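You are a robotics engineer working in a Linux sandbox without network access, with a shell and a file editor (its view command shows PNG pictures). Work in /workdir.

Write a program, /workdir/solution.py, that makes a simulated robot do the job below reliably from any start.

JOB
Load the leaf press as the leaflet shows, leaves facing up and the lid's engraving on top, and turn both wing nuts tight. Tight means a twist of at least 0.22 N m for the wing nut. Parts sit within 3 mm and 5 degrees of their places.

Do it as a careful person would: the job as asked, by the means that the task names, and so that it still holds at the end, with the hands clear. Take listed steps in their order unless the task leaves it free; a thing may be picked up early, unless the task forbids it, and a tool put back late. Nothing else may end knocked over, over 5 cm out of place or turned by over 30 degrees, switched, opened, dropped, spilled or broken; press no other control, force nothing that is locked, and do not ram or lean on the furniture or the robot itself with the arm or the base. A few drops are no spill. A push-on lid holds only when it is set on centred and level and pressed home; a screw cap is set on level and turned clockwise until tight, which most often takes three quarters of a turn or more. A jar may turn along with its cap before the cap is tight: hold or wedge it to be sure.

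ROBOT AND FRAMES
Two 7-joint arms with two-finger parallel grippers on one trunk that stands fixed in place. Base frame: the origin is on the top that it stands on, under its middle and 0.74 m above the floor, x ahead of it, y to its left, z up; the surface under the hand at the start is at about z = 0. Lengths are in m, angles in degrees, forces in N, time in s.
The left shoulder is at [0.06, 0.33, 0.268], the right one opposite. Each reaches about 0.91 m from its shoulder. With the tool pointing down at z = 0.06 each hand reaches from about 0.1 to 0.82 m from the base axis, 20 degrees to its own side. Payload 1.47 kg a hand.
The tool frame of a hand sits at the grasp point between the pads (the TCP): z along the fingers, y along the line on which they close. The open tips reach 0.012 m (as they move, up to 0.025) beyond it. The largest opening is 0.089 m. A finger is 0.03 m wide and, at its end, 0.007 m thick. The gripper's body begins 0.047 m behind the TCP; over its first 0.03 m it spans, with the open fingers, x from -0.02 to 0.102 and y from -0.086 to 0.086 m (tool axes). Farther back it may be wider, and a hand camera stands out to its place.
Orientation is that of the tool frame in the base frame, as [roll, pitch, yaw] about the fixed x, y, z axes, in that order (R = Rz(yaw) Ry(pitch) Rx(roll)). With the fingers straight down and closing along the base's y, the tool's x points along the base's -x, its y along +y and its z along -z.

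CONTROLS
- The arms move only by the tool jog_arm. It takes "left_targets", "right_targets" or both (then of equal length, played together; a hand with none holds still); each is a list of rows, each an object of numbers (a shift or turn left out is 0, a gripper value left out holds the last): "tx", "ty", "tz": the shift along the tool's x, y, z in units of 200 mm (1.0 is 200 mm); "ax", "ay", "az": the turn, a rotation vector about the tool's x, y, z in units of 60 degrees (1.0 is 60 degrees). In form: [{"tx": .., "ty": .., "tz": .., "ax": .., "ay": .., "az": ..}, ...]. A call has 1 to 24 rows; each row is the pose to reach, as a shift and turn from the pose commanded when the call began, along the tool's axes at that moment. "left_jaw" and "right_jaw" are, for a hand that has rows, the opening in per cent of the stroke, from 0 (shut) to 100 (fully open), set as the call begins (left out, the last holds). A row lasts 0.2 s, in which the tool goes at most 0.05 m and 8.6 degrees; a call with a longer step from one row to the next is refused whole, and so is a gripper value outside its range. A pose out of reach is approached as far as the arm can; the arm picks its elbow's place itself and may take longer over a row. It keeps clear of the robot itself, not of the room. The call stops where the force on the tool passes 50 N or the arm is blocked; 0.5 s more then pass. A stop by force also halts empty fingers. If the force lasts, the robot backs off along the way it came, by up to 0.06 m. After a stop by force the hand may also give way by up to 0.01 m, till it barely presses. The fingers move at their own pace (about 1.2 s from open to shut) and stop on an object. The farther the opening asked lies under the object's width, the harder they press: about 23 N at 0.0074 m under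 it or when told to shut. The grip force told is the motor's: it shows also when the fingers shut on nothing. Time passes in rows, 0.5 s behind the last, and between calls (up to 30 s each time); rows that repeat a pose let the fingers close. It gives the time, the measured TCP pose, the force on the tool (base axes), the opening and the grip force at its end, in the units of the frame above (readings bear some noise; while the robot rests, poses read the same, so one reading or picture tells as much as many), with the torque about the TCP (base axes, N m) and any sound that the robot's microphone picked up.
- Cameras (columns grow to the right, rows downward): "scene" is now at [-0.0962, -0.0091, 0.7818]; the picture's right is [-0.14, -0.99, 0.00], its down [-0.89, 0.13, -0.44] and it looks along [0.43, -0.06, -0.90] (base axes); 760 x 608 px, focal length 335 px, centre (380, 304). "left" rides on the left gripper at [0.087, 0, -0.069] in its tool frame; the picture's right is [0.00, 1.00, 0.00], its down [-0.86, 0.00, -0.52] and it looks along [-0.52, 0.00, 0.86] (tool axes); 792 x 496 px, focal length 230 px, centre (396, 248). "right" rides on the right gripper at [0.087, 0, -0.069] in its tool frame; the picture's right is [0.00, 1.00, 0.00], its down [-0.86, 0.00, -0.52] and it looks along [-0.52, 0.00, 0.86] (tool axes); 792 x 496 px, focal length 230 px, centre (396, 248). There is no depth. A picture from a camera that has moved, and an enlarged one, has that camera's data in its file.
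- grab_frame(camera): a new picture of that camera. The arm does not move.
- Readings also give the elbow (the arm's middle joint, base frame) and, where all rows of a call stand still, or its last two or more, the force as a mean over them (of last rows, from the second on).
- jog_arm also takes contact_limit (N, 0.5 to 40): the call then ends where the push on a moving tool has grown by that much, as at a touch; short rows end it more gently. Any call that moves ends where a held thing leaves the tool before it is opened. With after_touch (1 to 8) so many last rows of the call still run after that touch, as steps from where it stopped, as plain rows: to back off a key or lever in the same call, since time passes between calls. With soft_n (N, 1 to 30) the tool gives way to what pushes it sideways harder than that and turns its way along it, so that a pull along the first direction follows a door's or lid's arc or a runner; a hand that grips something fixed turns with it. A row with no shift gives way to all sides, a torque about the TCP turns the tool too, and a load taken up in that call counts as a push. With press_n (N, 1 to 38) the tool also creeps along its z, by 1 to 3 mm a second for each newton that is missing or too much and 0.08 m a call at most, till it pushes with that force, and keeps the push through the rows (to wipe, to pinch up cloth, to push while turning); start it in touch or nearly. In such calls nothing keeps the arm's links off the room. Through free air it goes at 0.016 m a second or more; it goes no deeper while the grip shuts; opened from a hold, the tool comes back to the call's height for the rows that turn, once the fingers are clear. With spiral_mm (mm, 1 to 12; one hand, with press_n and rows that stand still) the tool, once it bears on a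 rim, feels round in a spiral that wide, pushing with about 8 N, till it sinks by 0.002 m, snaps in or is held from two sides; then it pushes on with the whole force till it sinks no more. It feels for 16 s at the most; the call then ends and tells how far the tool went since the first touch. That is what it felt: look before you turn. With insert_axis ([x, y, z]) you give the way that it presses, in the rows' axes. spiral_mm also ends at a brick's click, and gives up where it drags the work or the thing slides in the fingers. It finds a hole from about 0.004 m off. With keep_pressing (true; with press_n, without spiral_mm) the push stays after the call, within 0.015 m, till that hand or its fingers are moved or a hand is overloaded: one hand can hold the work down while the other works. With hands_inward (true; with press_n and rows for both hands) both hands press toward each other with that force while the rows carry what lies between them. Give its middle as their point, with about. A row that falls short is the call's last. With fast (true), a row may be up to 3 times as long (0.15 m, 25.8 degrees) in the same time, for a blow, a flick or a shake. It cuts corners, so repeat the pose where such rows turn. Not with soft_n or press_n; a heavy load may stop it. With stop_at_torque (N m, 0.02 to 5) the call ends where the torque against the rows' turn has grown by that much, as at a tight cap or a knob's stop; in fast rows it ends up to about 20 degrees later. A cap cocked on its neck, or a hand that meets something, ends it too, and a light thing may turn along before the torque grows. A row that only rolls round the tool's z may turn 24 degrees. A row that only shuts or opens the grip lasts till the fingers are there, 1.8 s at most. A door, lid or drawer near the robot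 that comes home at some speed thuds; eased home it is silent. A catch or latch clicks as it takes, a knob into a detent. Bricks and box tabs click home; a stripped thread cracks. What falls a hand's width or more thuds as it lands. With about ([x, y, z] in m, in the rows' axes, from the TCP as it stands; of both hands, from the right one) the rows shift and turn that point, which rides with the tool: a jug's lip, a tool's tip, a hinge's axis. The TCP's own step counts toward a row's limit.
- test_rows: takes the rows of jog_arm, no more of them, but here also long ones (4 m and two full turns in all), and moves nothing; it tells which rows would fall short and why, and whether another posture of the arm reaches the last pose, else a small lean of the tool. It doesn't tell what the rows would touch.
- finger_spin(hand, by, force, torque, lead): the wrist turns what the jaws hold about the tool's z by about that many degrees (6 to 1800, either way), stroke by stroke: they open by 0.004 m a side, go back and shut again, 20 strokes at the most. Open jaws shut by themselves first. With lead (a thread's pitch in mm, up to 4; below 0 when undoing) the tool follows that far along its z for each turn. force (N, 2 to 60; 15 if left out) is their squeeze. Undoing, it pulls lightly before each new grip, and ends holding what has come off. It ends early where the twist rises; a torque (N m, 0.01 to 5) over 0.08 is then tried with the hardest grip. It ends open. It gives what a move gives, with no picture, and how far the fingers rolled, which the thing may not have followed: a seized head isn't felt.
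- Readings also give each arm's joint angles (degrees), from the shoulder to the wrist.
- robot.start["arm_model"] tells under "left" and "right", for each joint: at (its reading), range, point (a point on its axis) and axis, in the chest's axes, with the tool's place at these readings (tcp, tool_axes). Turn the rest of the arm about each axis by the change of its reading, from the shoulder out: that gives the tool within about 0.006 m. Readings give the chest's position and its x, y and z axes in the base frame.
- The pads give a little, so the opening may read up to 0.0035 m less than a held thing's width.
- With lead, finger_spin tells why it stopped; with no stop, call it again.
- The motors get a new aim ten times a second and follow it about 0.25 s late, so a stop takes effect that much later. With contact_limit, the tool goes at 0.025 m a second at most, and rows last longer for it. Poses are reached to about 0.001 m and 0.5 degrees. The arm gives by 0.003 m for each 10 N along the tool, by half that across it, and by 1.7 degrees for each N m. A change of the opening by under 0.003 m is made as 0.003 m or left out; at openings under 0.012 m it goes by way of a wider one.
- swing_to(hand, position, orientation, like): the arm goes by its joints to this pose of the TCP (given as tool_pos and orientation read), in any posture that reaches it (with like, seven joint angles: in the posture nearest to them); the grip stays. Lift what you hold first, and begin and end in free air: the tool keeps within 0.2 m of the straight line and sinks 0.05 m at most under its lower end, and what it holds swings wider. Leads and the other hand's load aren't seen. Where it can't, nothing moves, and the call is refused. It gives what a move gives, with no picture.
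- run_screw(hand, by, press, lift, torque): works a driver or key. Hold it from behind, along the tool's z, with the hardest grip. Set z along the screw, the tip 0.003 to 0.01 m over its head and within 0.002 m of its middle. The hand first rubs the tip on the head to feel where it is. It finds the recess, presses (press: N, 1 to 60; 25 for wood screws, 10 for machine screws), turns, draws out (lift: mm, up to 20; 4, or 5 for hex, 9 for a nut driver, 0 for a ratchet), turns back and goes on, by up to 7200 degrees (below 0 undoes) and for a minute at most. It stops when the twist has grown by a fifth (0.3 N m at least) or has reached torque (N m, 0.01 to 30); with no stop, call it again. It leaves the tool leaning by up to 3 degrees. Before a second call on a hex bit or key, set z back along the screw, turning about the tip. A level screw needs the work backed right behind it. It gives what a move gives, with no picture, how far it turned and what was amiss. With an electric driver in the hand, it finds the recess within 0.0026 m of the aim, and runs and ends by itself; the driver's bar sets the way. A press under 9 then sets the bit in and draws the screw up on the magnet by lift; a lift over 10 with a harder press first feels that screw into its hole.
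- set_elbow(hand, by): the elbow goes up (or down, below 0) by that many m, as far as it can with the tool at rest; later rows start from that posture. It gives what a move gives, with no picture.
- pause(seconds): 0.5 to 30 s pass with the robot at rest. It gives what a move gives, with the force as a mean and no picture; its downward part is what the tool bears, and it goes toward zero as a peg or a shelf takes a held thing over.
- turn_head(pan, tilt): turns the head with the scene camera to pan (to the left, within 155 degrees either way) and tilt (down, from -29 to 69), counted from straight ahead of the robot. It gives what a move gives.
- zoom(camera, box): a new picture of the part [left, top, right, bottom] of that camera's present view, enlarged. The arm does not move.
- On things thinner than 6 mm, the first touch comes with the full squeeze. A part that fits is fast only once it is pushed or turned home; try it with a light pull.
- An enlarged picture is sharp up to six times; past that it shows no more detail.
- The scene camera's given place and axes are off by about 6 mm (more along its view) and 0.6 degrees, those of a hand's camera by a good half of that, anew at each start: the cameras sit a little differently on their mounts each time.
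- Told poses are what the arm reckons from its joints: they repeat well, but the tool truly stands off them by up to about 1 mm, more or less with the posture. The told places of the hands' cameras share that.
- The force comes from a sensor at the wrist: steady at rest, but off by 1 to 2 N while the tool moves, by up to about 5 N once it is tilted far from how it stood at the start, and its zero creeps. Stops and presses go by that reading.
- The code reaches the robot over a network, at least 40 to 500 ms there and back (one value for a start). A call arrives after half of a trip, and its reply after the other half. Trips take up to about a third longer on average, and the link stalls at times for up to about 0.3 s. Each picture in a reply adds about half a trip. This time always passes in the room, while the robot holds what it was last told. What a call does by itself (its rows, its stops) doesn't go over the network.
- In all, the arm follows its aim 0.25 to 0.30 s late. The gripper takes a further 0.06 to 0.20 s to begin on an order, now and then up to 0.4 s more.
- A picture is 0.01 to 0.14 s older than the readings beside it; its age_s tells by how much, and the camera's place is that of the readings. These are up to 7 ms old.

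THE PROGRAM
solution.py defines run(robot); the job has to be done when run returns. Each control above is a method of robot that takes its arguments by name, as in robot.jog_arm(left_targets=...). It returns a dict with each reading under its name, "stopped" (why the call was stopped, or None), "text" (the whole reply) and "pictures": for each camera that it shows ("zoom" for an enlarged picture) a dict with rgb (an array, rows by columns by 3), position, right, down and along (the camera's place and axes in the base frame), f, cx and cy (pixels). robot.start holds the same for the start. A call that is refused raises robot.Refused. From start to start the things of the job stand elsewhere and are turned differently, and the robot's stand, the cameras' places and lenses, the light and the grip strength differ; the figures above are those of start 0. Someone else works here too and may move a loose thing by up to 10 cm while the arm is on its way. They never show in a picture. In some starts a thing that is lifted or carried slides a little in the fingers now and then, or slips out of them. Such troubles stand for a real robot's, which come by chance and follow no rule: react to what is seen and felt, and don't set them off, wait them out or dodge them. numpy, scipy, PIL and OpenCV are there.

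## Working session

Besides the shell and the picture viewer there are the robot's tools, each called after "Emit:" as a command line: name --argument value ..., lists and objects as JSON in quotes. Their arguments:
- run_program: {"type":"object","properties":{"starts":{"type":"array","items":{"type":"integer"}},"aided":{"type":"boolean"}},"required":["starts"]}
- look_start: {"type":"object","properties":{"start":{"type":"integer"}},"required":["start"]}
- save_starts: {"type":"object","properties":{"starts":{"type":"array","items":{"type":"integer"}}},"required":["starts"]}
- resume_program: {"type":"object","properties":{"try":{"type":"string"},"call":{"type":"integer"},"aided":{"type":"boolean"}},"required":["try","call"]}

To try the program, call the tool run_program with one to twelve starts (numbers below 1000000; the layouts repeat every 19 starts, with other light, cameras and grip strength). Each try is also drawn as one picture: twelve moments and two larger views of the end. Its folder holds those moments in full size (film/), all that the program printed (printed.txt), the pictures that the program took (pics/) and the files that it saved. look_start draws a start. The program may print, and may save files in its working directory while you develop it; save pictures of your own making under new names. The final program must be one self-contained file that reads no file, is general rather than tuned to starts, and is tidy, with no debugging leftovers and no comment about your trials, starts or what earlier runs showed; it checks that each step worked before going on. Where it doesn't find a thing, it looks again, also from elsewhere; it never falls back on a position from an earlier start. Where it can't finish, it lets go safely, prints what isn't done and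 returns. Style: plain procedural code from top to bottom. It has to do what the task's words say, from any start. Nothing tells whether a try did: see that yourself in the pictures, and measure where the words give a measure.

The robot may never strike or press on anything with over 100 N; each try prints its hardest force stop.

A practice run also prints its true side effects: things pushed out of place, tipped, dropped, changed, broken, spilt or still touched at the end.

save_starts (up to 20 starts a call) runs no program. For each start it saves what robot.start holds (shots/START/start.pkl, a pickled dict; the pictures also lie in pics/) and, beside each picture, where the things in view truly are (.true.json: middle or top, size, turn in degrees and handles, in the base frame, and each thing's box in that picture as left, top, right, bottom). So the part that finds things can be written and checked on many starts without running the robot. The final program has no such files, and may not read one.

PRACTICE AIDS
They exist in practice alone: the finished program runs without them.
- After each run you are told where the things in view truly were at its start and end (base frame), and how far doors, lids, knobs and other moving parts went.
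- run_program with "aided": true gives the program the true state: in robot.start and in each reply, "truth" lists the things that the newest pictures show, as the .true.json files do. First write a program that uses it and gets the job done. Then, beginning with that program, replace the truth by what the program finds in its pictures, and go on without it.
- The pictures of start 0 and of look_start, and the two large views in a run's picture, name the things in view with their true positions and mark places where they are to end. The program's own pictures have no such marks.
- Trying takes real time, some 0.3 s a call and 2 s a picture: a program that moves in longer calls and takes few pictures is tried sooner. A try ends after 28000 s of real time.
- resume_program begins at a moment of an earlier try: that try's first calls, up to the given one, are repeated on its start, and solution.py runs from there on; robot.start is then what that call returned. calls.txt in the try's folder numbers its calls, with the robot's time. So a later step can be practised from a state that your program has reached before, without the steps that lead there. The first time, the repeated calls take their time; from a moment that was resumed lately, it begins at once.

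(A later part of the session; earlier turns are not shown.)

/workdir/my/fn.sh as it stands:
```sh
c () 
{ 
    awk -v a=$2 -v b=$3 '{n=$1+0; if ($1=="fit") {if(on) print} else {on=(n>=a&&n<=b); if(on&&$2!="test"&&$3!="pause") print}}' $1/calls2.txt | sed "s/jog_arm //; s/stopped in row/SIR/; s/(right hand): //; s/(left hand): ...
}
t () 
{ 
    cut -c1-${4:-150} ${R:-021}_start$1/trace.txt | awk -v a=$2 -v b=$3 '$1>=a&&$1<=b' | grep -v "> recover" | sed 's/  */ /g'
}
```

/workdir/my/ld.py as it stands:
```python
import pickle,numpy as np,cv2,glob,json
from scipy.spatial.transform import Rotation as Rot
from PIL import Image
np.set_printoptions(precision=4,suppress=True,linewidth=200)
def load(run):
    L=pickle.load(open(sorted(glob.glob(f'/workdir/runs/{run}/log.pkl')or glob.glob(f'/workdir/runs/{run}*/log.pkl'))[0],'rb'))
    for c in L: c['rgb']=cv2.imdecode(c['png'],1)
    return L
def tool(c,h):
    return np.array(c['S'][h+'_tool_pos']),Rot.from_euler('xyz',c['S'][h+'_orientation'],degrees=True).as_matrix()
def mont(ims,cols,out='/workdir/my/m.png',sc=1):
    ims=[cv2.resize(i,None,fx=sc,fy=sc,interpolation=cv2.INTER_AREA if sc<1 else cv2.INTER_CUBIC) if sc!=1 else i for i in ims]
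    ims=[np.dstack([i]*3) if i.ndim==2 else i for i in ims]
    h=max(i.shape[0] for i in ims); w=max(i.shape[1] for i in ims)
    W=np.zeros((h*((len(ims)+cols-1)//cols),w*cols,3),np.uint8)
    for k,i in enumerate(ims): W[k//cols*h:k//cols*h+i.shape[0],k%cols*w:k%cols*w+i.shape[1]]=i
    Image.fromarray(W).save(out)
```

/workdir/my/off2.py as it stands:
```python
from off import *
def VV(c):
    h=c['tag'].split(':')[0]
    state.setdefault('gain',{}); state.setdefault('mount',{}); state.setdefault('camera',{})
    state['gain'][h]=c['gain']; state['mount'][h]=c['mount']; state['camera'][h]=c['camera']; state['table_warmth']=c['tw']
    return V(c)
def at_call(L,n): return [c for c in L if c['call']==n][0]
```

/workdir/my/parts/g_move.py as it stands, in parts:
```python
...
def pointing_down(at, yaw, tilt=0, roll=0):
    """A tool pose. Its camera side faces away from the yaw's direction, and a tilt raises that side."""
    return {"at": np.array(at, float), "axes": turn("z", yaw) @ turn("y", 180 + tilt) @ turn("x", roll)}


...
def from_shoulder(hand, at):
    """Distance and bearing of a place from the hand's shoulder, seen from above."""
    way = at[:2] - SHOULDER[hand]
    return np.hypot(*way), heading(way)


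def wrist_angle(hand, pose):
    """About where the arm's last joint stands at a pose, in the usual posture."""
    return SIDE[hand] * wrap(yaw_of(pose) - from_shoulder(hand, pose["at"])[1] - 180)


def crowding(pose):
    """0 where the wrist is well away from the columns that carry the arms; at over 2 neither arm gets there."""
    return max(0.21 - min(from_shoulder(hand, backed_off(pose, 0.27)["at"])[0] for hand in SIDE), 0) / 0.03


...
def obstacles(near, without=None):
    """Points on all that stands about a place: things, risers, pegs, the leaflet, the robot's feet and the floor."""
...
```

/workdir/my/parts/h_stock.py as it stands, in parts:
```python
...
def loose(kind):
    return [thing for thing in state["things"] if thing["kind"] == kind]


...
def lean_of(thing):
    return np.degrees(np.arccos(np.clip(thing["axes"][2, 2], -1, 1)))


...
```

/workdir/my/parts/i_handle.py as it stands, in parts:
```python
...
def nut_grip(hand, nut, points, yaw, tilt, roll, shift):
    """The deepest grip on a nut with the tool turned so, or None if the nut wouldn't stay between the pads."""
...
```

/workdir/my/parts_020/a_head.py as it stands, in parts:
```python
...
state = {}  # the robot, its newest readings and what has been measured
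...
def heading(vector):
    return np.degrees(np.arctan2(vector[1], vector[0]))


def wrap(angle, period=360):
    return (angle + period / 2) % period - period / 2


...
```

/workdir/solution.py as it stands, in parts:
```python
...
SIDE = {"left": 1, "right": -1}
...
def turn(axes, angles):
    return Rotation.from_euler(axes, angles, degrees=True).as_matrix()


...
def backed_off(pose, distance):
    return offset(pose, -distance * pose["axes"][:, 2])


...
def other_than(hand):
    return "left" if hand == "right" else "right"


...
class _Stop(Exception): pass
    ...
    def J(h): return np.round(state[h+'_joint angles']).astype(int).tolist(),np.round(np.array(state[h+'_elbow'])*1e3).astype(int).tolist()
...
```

```bash
cd /workdir/my; cat off.py; cat > t30.py <<'E'
from off2 import *
import pickle,time
def ld(run,call):
    state.clear(); state.update(pickle.load(open(f'../runs/{run}/state_{call}.pkl','rb')))
for run,call,near in (('025_start13',132,(0.151,-0.272)),('025_start14',129,(0.171,-0.306)),('025_start18',205,(0.109,-0.231))):
    ld(run,call)
    nut=min(loose('nut'),key=lambda n:np.hypot(*(n['at'][:2]-near)))
    state['things']=[t for t in state['things'] if t['kind'] in('nut','base')]
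    print(run,nut['at'],heading(nut['axes'][:,0]),lean_of(nut),'board',state['board']['at'],heading(state['board']['axes'][:,0]),'radial',from_shoulder('right',nut['at']))
    points, span = obstacles(nut["at"], nut), heading(nut["axes"][:, 0])
    G=[];t0=time.time()
    for change in range(0,360,15):
      for tilt in (0,-12,15,-24,30,-34,45,-45):
        for roll in (0,-13,13,-26,26):
          if crowding(pointing_down(nut['at'],span+change,tilt,roll))>2.3: continue
          for shift in (0,-.005,.005,-.009,.009,-.012,.012):
            g=nut_grip('right',nut,points,span+change,tilt,roll,shift)
            if g: g['p']=(change,tilt,roll,shift); g['cr']=crowding(g['poses'][0]); G.append(g)
    print(len(G),time.time()-t0)
    for g in sorted(G,key=lambda g:g['cost']+g['cr'])[:14]:
        p=g['poses'][0]
        print('  ',g['p'],f"cost {g['cost']:.1f} cr {g['cr']:.1f} w {g['width']*1e3:.0f} dir {wrap(heading(-p['axes'][:,2])-from_shoulder('right',nut['at'])[1]):.0f} lean {180-lean_of(p):.0f} wrist {wrist_angle('right',p):.0f}")
E
python t30.py; cd ../runs; . ../my/fn.sh; c 025_start18 222 236
```

```text
import sys,glob,time
from ld import *
src=''.join(open(f).read() for f in sorted(glob.glob('/workdir/my/parts/*.py')))
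exec(compile(src,'sol','exec'))
def setup(L):
    state.update(gain={h:np.ones(3) for h in SIDE},camera={h:np.array([.0868,0,-.0695]) for h in SIDE},mount={h:np.zeros(6) for h in SIDE})
    for h in SIDE:
        cs=[c for c in L if c['tag']==h+':survey']
        if cs: balance_colours(V(cs[0]))
def V(c):
    state.update({k:v for k,v in c['S'].items()}); v=make_view(c['tag'].split(':')[0],c); v['tag']=c['tag']; v['S']=c['S']; return v
def u8(p): return np.clip(np.nan_to_num(p),0,255).astype('u1')
import pickle
def cal(s):
    L=load(f'013_start{s}'); setup(L); M=pickle.load(open('/workdir/my/mounts.pkl','rb'))
    for h in SIDE: state['mount'][h]=M[s,h]
    return L
def nutsets(s):
    L=cal(s); T=[t for t in L[0]['all'] if t['name']=='wing nut']
    vs=[V(c) for c in L if c['tag'].endswith('z:nut')]
    for k in(0,3):
        g=vs[k:k+3]
        yield g,min(T,key=lambda t:np.linalg.norm(project(g[0],np.array(t['centre']))-[396,248]))
025_start13 [ 0.1514 -0.2722  0.0066] -108.34591814231737 90.0 board [ 0.3342 -0.1132  0.009 ] 0.3404473744193106 radial (np.float64(0.10813291514128644), np.float64(32.329193656686215))
40 1.0535154342651367
   (270, -24, 0, -0.012) cost -1.3 cr 0.5 w 37 dir -51 lean 24 wrist 52
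   (270, -12, 0, -0.009) cost -2.0 cr 2.1 w 37 dir -51 lean 12 wrist 53
   (270, -24, 0, -0.009) cost -0.3 cr 0.4 w 37 dir -51 lean 24 wrist 51
   (270, -12, 0, -0.012) cost -2.0 cr 2.2 w 37 dir -51 lean 12 wrist 54
   (270, -12, 0, -0.005) cost -1.7 cr 2.0 w 37 dir -51 lean 12 wrist 51
   (285, -12, 0, -0.012) cost -1.1 cr 2.0 w 37 dir -36 lean 12 wrist 39
   (90, 45, 0, 0.012) cost 1.0 cr 0.0 w 37 dir -51 lean 45 wrist -132
   (270, -12, 0, 0) cost -0.8 cr 1.9 w 37 dir -51 lean 12 wrist 49
   (285, -24, 0, -0.012) cost 1.1 cr 0.2 w 37 dir -36 lean 24 wrist 37
   (285, -12, 0, -0.009) cost -0.6 cr 1.9 w 37 dir -36 lean 12 wrist 38
   (75, 15, 0, 0.012) cost -0.4 cr 2.2 w 37 dir -66 lean 15 wrist -111
   (270, -12, 0, 0.005) cost 0.1 cr 1.7 w 37 dir -51 lean 12 wrist 47
   (285, -12, 0, -0.005) cost 0.1 cr 1.8 w 37 dir -36 lean 12 wrist 36
   (315, -34, 0, -0.005) cost 2.1 cr 0.0 w 32 dir -6 lean 34 wrist 7
025_start14 [ 0.1721 -0.305   0.0078] 112.46863939960727 152.85942234274015 board [ 0.3289 -0.1064  0.009 ] 0.4281548375487922 radial (np.float64(0.1148773084895962), np.float64(12.581817388068393))
0 0.9995954036712646
025_start18 [ 0.1082 -0.2306  0.0066] -139.7470964937295 90.0 board [ 0.2817 -0.1766  0.009 ] -1.1091678645550238 radial (np.float64(0.1104782056344361), np.float64(64.15422355023017))
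40 1.0587427616119385
   (0, 0, -13, 0) cost -1.4 cr 2.0 w 22 dir 66 lean 13 wrist 26
   (105, -34, 0, -0.009) cost 0.7 cr 0.1 w 37 dir 81 lean 34 wrist -78
   (285, 45, 0, 0.009) cost 1.2 cr 0.0 w 37 dir 81 lean 45 wrist 104
   (285, 30, 0, 0.005) cost 0.9 cr 0.5 w 37 dir 81 lean 30 wrist 103
   (105, -34, 0, -0.005) cost 1.5 cr 0.0 w 37 dir 81 lean 34 wrist -76
   (285, 30, 0, 0.009) cost 1.5 cr 0.6 w 37 dir 81 lean 30 wrist 101
   (105, -24, 0, -0.005) cost 1.1 cr 1.3 w 37 dir 81 lean 24 wrist -78
   (120, 45, 13, 0.012) cost 3.1 cr 0.0 w 32 dir -66 lean 46 wrist -109
   (150, 30, 0, 0.005) cost 3.4 cr 0.0 w 29 dir -54 lean 30 wrist -129
   (285, -24, 0, -0.012) cost 1.3 cr 2.3 w 37 dir -99 lean 24 wrist 100
   (330, -24, 0, -0.005) cost 3.3 cr 0.3 w 29 dir -54 lean 24 wrist 53
   (300, 30, 0, 0.009) cost 2.3 cr 1.4 w 35 dir 96 lean 30 wrist 86
   (135, 15, 0, 0) cost 2.0 cr 1.8 w 32 dir -69 lean 15 wrist -113
   (120, -24, 0, -0.009) cost 1.7 cr 2.0 w 35 dir 96 lean 24 wrist -96
230 362.4 left n24 {'left_jaw': 41} [111.4,-215.8,129.8] [-167.0,0.1,-169.7] F[-0.1,-0.1,-0.4] T0.0 o0.0375 g0.1 J[33,24,55,119,-34,38,-61]  
231 366.8 left n3 {cl: 6} [110.9,-220.4,37.7] [-166.7,-0.2,-170.2] F[0.1,0.1,-0.2] T-0.02 o0.0375 g0.0 J[43,34,41,119,-49,28,-51]  
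232 368.9 left n10 {cl: 3} [110.7,-221.9,34.8] [-166.7,-0.2,-170.2] F[0.2,0.2,-0.1] T-0.02 o0.0375 g0.2 J[44,35,41,118,-49,28,-51]  
233 370.3 left n1 {'left_jaw': 0} [110.7,-221.9,34.1] [-166.7,-0.2,-170.2] F[-0.1,0.2,-0.2] T-0.01 o0.0 g22.7 J[44,35,41,118,-49,28,-51]  
234 372.2 left n1 {'left_jaw': 41} [110.8,-221.9,34.1] [-166.7,-0.2,-170.2] F[0.0,0.1,0.0] T-0.01 o0.0369 g0.0 J[44,35,41,118,-49,28,-51]  
235 373.1 left n1 {'left_jaw': 41} [110.8,-221.9,34.1] [-166.7,-0.2,-170.2] F[-0.1,0.2,-0.1] T-0.02 o0.0369 g0.0 J[44,35,41,118,-49,28,-51]  
236 374.7 left n5 {} [109.9,-215.0,129.4] [-166.7,-0.2,-170.2] F[-0.2,0.1,0.0] T0.0 o0.0369 g0.1 J[32,24,55,120,-34,37,-62]  
```

```bash
cd /workdir/my; cat > t31.py <<'E'
from off2 import *
import re,glob,ast
R=[]
for f in glob.glob('../runs/02[015]_*/calls2.txt'):
    for l in open(f):
        m=re.match(r'(\d+) [\d.]+ (jog_arm) (left|right) n\d+ \{.*\} (\[.*?\]) (\[.*?\]) F.* J(\[.*?\])',l)
        if not m: continue
        h=m[3]; p={'at':np.array(eval(m[4]))/1e3,'axes':turn('xyz',eval(m[5]))}
        if p['at'][2]>0.06: continue
        w=backed_off(p,0.27)['at']
        R.append((h,from_shoulder(h,w)[0],from_shoulder(other_than(h),w)[0],f.split('/')[2],m[1],np.round(p['at'],3).tolist(),round(180-lean_of(p)),round(wrist_angle(h,p)),m[6]))
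for h in SIDE:
  for k in (1,2):
    print(h,k); seen=set()
    for r in sorted((r for r in R if r[0]==h),key=lambda r:r[k]):
        if r[3] in seen: continue
        seen.add(r[3]); print('  ',f"{r[k]:.3f}",*r[3:])
        if len(seen)>4: break
E
python t31.py; sed -n '/^def _main/,$p' ../runs/026_start13/solution.py; head -c 5000 ../runs/026_start13/printed.txt
```

```text
left 1
   0.256 021_start2 248 [0.227, 0.137, 0.041] 0 -41 [4, -26, 56, 170, 42, 33, -70]
   0.256 021_start16 225 [0.227, 0.137, 0.041] 0 -41 [4, -26, 57, 169, 42, 33, -70]
   0.266 021_start11 230 [0.219, 0.119, 0.048] 0 -35 [-1, -32, 65, 166, 49, 39, -70]
   0.290 021_start13 247 [0.234, 0.097, 0.042] 0 -36 [-12, -28, 75, 162, 50, 36, -72]
   0.293 021_start9 231 [0.227, 0.088, 0.047] 0 -34 [-9, -29, 74, 161, 49, 38, -69]
left 2
   0.166 025_start12 163 [0.127, -0.179, 0.031] 0 137 [-51, -38, 130, 116, 42, 45, 109]
   0.167 021_start9 147 [0.228, -0.337, 0.049] 0 -14 [58, 61, 34, 61, -32, 67, 0]
   0.170 021_start11 153 [0.228, -0.307, 0.046] 0 -13 [56, 53, 29, 74, -27, 60, 0]
   0.172 021_start2 166 [0.227, -0.288, 0.05] 1 -15 [54, 50, 30, 80, -27, 58, -1]
   0.174 025_start18 232 [0.111, -0.222, 0.035] 13 -85 [44, 35, 41, 118, -49, 28, -51]
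right 1
   0.171 021_start1 124 [0.215, -0.401, 0.044] 0 65 [20, -115, -90, 181, -89, 115, 111]
   0.177 021_start13 174 [0.237, -0.326, 0.049] 0 -89 [42, -79, -72, 181, -72, 79, -46]
   0.179 021_start8 117 [0.238, -0.349, 0.043] 0 -100 [35, -73, -72, 181, -72, 73, -58]
   0.180 025_start17 166 [0.145, -0.448, 0.026] 15 -108 [-31, -99, -96, 181, -81, 97, -82]
   0.198 021_start2 111 [0.117, -0.138, 0.052] 0 -7 [110, -52, -57, 178, -56, 53, 28]
right 2
   0.355 021_start13 469 [0.15, -0.013, 0.025] 0 140 [-11, -71, 91, 150, 81, 73, 86]
   0.431 021_start16 794 [0.307, -0.023, 0.035] 0 -68 [-53, -30, 108, 141, 49, 40, -104]
   0.442 021_start17 202 [0.246, -0.072, 0.047] 0 -36 [-9, -15, 68, 158, 28, 30, -56]
   0.449 025_start18 120 [0.205, -0.094, 0.043] 0 28 [8, -22, 59, 166, 38, 31, 2]
   0.451 021_start8 436 [0.278, -0.065, 0.039] 1 21 [-35, -33, 93, 151, 55, 41, -19]
def _main(robot):
    begin(robot); state['turning_line']=0.36
    def J(h): return np.round(state[h+'_joint angles']).astype(int).tolist(),np.round(np.array(state[h+'_elbow'])*1e3).astype(int).tolist()
    def swing(hand,pose,like):
        try: r=control("swing_to", hand=hand, position=pose["at"].tolist(), like=[float(a) for a in like], orientation=Rotation.from_matrix(pose["axes"]).as_euler("xyz", degrees=True).tolist()); print('swing',J(hand))
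        except Trouble as t: print(t)
    def table(hand):
        for p in((.151,-.272),(.171,-.306),(.109,-.231)):
            b=from_shoulder('right',np.array(p))[1]
            for lam in (20,32,45):
                o=''
                for d in (-90,-60,-30,0,30,60,90):
                    for cam in (0,90,180,270):
                        psi=b+d; ax=turn('z',psi)@turn('y',lam)@pointing_down([0,0,0],180+cam)['axes']
                        pose=backed_off({'at':np.r_[p,0.008],'axes':ax},0.022)
                        t=control('test_rows',**rows(hand,path(hand,route(hand,pose),0.2,45)))['text']
                        o+='+' if 'every row' in t else 'a' if 'other arm' in t else ('B' if 'body' in t else 'J') if 'another posture' in t else 'b' if 'body' in t else 'j'
                    o+=' '
                print(hand[0],p,lam,o)
    park('left'); park('right'); print(J('left'),J('right'))
    for q,yaw in(([.33,-.19,.39],180),([.36,-.28,.26],180),([.38,-.18,.26],-90),([.36,-.35,.26],-25),([.33,-.2,.2],-90)):
        try: travel('right',pointing_down(q,yaw))
        except Trouble as t: print(t)
        print('at',q,J('right'))
    r=control('set_elbow',hand='right',by=0.3); print(r['time'],J('right'),state['right_tool_pos'],r['text'][-200:])
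    r=control('set_elbow',hand='right',by=0.3); print(r['time'],J('right'),state['right_tool_pos'])
    table('right')
    park('right'); print(J('right'))
    travel('left',pointing_down([.3,-.12,.2],180)); print(J('left'))
    r=control('set_elbow',hand='left',by=0.3); print(r['time'],J('left'))
    table('left')
    swing('right',pointing_down([0.06,-0.8,0.28],-90),[6,-30,-80,108,-30,79,-156])
    table('left')
([-18, -44, -1, 135, -1, 89, -110], [-97, 279, 516]) ([-48, 2, -20, 103, 1, 75, -158], [86, -385, 559])
at [0.33, -0.19, 0.39] ([-46, -51, 39, 116, 31, 106, -10], [-57, -161, 483])
at [0.36, -0.28, 0.26] ([-48, -50, 42, 140, 32, 83, -22], [-47, -156, 484])
at [0.38, -0.18, 0.26] ([-25, -34, 42, 134, 22, 74, -85], [-41, -243, 534])
at [0.36, -0.35, 0.26] ([-16, -36, 10, 143, 6, 72, -164], [-62, -287, 536])
at [0.33, -0.2, 0.2] ([-20, -43, 40, 150, 28, 68, -90], [-88, -240, 510])
35.3 ([1, -35, 22, 151, 14, 63, -77], [-69, -313, 536]) [0.3302, -0.2002, 0.1999] right hand out of reach, approached as far as the arm can: row 1
chest position: [0.0001, -0.0001, 0.2681]
chest axes: [[1.0, 0.0, 0.0], [0.0, 1.0, 0.0], [0.0, 0.0, 1.0]]
head pan, tilt: [-11.8, 62.0]
36.4 ([15, -33, 10, 151, 6, 62, -70], [-55, -350, 542]) [0.3301, -0.2, 0.2]
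r (0.151, -0.272) 20 bbbb b+bb Bbbb +bbb +bbb bbbb bbbb 
r (0.151, -0.272) 32 bbbb b+b+ +b+b +bBb +b+b bbbb bbbB 
r (0.151, -0.272) 45 b+bb b+b+ +b+b +b+b +b+b bBbB bbb+ 
r (0.171, -0.306) 20 bbbb b+bb +bbb +bbb +bbb bbb+ bbbb 
r (0.171, -0.306) 32 bbbb b+b+ +b+b +bBb +b+b b+b+ bbb+ 
r (0.171, -0.306) 45 b+bb b+b+ +b+b ++++ +b+b b+b+ bbb+ 
r (0.109, -0.231) 20 bbbb b+bb +bbb +bbb +bbb bbbB bbbb 
r (0.109, -0.231) 32 bbbb b+b+ +b+b +bBb +b+b B+B+ bbb+ 
r (0.109, -0.231) 45 b+bb b+b+ ++++ ++++ ++++ ++++ bbb+ 
([-56, 2, -11, 103, 0, 76, -158], [86, -387, 559])
([-49, -45, 92, 107, 47, 77, 30], [-35, 138, 474])
77.5 ([-62, -18, 118, 110, 18, 63, 49], [48, 208, 539])
l (0.151, -0.272) 20 aaaa aaaa aaaa aaaa aaaa aaaa aaaa 
l (0.151, -0.272) 32 jjaj aaaa aaaa ajaa ajaa aaaa aaaa 
l (0.151, -0.272) 45 jjjj jjjj +aaa +jaa +jaa baaa jaaa 
l (0.171, -0.306) 20 jajj jjjj ajjj aaaa ajaa aaaa aaaa 
l (0.171, -0.306) 32 jajj jjjj jjjj +aaa ajaa aaaa aaaa 
l (0.171, -0.306) 45 jajj jjjj jjjj +Ja+ +jab bJaa aaaa 
l (0.109, -0.231) 20 aaaa aaaa aaaa aaaa aaaa aaaa aaaa 
l (0.109, -0.231) 32 aaaa aaaa abab +aaa +aaa Baaa aaaB 
l (0.109, -0.231) 45 aaaa a+a+ ++a+ ++a+ ++a+ ++ab baaB 
swing ([6, -31, -80, 108, -31, 79, -156], [-77, -396, 524])
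l (0.151, -0.272) 20 aaaa b+ab Bbab +aab +bab baba baaa 
l (0.151, -0.272) 32 jjbj b+a+ +bab +jab +j+b babb aaaa 
l (0.151, -0.272) 45 jjjj jjjj +b+b +j+b +j+b b+b+ jbaB 
l (0.171, -0.306) 20 jjjj jjjj +jjj +bab +jab bbb+ aaaa 
l (0.171, -0.306) 32 jjjj jjjj jjjj +b+b +j+b bJb+ bab+ 
l (0.171, -0.306) 45 jjjj jjjj jjjj +J++ +j+b bJb+ baba 
l (0.109, -0.231) 20 aaaa baaa +aaa aaaa aaaa aaaa aaaa 
l (0.109, -0.231) 32 aaaa baaa +aaa +aab +bab aaaa aaaa 
l (0.109, -0.231) 45 b+ba b+b+ ++++ ++a+ ++a+ ++ab aaaB 
```

```bash
cd /workdir/runs; . ../my/fn.sh; R=025; t 2 0 80 | head -20; c 025_start2 26 60 | cut -c1-210; grep " test " 025_start2/calls2.txt | head -8
```

```text
 0 0.0 > prepare left
 26 48.4 = calibrate q 0.74 [ 5.6 -0.3 -0.6] mad 0.20
 26 48.4 > prepare right
 48 88.5 !! prepare the right arm fell short
 48 88.5 > prepare right
 51 88.5 !! prepare can't find the board and its plates with the right camera
 51 88.5 > prepare right
 54 88.5 !! prepare can't find the board and its plates with the right camera
 54 88.5 > prepare right
 57 88.5 !! prepare can't find the board and its plates with the right camera
 57 88.5 > prepare right
 60 88.5 !! prepare can't find the board and its plates with the right camera
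 60 88.5 > prepare right
 63 88.5 !! prepare can't find the board and its plates with the right camera
 63 88.5 > prepare right
 66 88.5 !! prepare can't find the board and its plates with the right camera
 69 102.6 END real 168 cpu 3
27 50.7 left n3 {} [350.4,66.1,150.5] [-179.6,-0.3,-0.5] F[-0.1,-0.1,0.0] T-0.01 o0.0889 g0.2 J[19,-9,23,140,4,49,39]  
28 54.5 left n16 {} [298.7,420.8,338.7] [179.8,0.1,-89.5] F[0.0,-0.1,-0.3] T0.0 o0.0889 g0.1 J[20,-50,-24,134,-18,93,-87]  
29 56.0 swing_to left n0 {} [299.7,419.9,339.7] [-180.0,-0.1,-90.1] F[-0.3,0.0,-0.1] T0.01 o0.0889 g0.1 J[-19,-44,-1,135,-1,89,-110]  
31 60.5 right n19 {'right_jaw': 100} [331.5,-190.1,389.4] [-179.9,0.2,0.0] F[0.3,-0.1,0.2] T0.01 o0.0889 g0.1 J[-61,-62,40,115,39,114,-21]  
   fit [328.3 -68.8   9. ] lean 0.0 sup 0.42
34 64.5 right n8 {} [360.2,-281.1,260.3] [179.7,-0.2,0.0] F[0.3,0.2,0.4] T0.01 o0.0889 g0.0 J[-64,-64,49,138,42,93,-34]  
37 70.2 right n18 {} [378.9,-181.0,260.5] [179.9,0.1,90.1] F[0.1,0.2,0.2] T-0.01 o0.0889 g0.1 J[-43,-45,52,133,34,81,-97]  
40 77.1 right n24 {} [349.4,-278.8,259.5] [180.0,0.0,-79.7] F[0.4,0.2,0.0] T0.02 o0.0889 g0.0 J[-78,-80,48,138,51,109,34]  
41 81.9 right n21 {} [359.0,-350.2,260.0] [179.6,-0.3,155.3] F[0.0,0.0,0.3] T0.0 o0.0889 g0.0 J[-109,-96,44,134,59,126,134]  
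44 85.4 right n7 {} [358.7,-262.4,140.0] [-179.9,0.2,154.7] F[0.2,0.0,0.1] T0.01 o0.0889 g0.1 J[-82,-111,61,148,77,122,156]  
47 87.7 right n24 {} [358.8,-262.4,140.0] [-179.9,0.2,154.7] F[0.2,-0.1,0.1] T0.01 o0.0889 g0.1 J[-82,-111,61,148,77,122,156]  
48 88.5 right n24 {} [358.8,-262.4,140.0] [-179.9,0.2,154.7] F[0.3,0.0,0.0] T0.01 o0.0889 g0.0 J[-82,-111,61,148,77,122,156]  
4 test left every row is in reach
30 test right every row is in reach
49 test right right hand would fall short: row 1 (row 1: the arm would meet the robot's body; short by 0.01 m and 0.0 degrees; another posture of the arm reaches the last pose)
50 test right right hand would fall short: row 1, 2 (row 1: the arm would meet the robot's body; short by 0.01 m and 0.0 degrees; another posture of the arm reaches the last pose)
51 test right right hand would fall short: row 1 (row 1: the arm would meet the robot's body; short by 0.01 m and 0.0 degrees; another posture of the arm reaches the last pose)
52 test right right hand would fall short: row 1 (row 1: the arm would meet the robot's body; short by 0.01 m and 0.0 degrees; another posture of the arm reaches the last pose)
53 test right right hand would fall short: row 1, 2 (row 1: the arm would meet the robot's body; short by 0.01 m and 0.0 degrees; another posture of the arm reaches the last pose)
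54 test right right hand would fall short: row 1 (row 1: the arm would meet the robot's body; short by 0.01 m and 0.0 degrees; another posture of the arm reaches the last pose)
```

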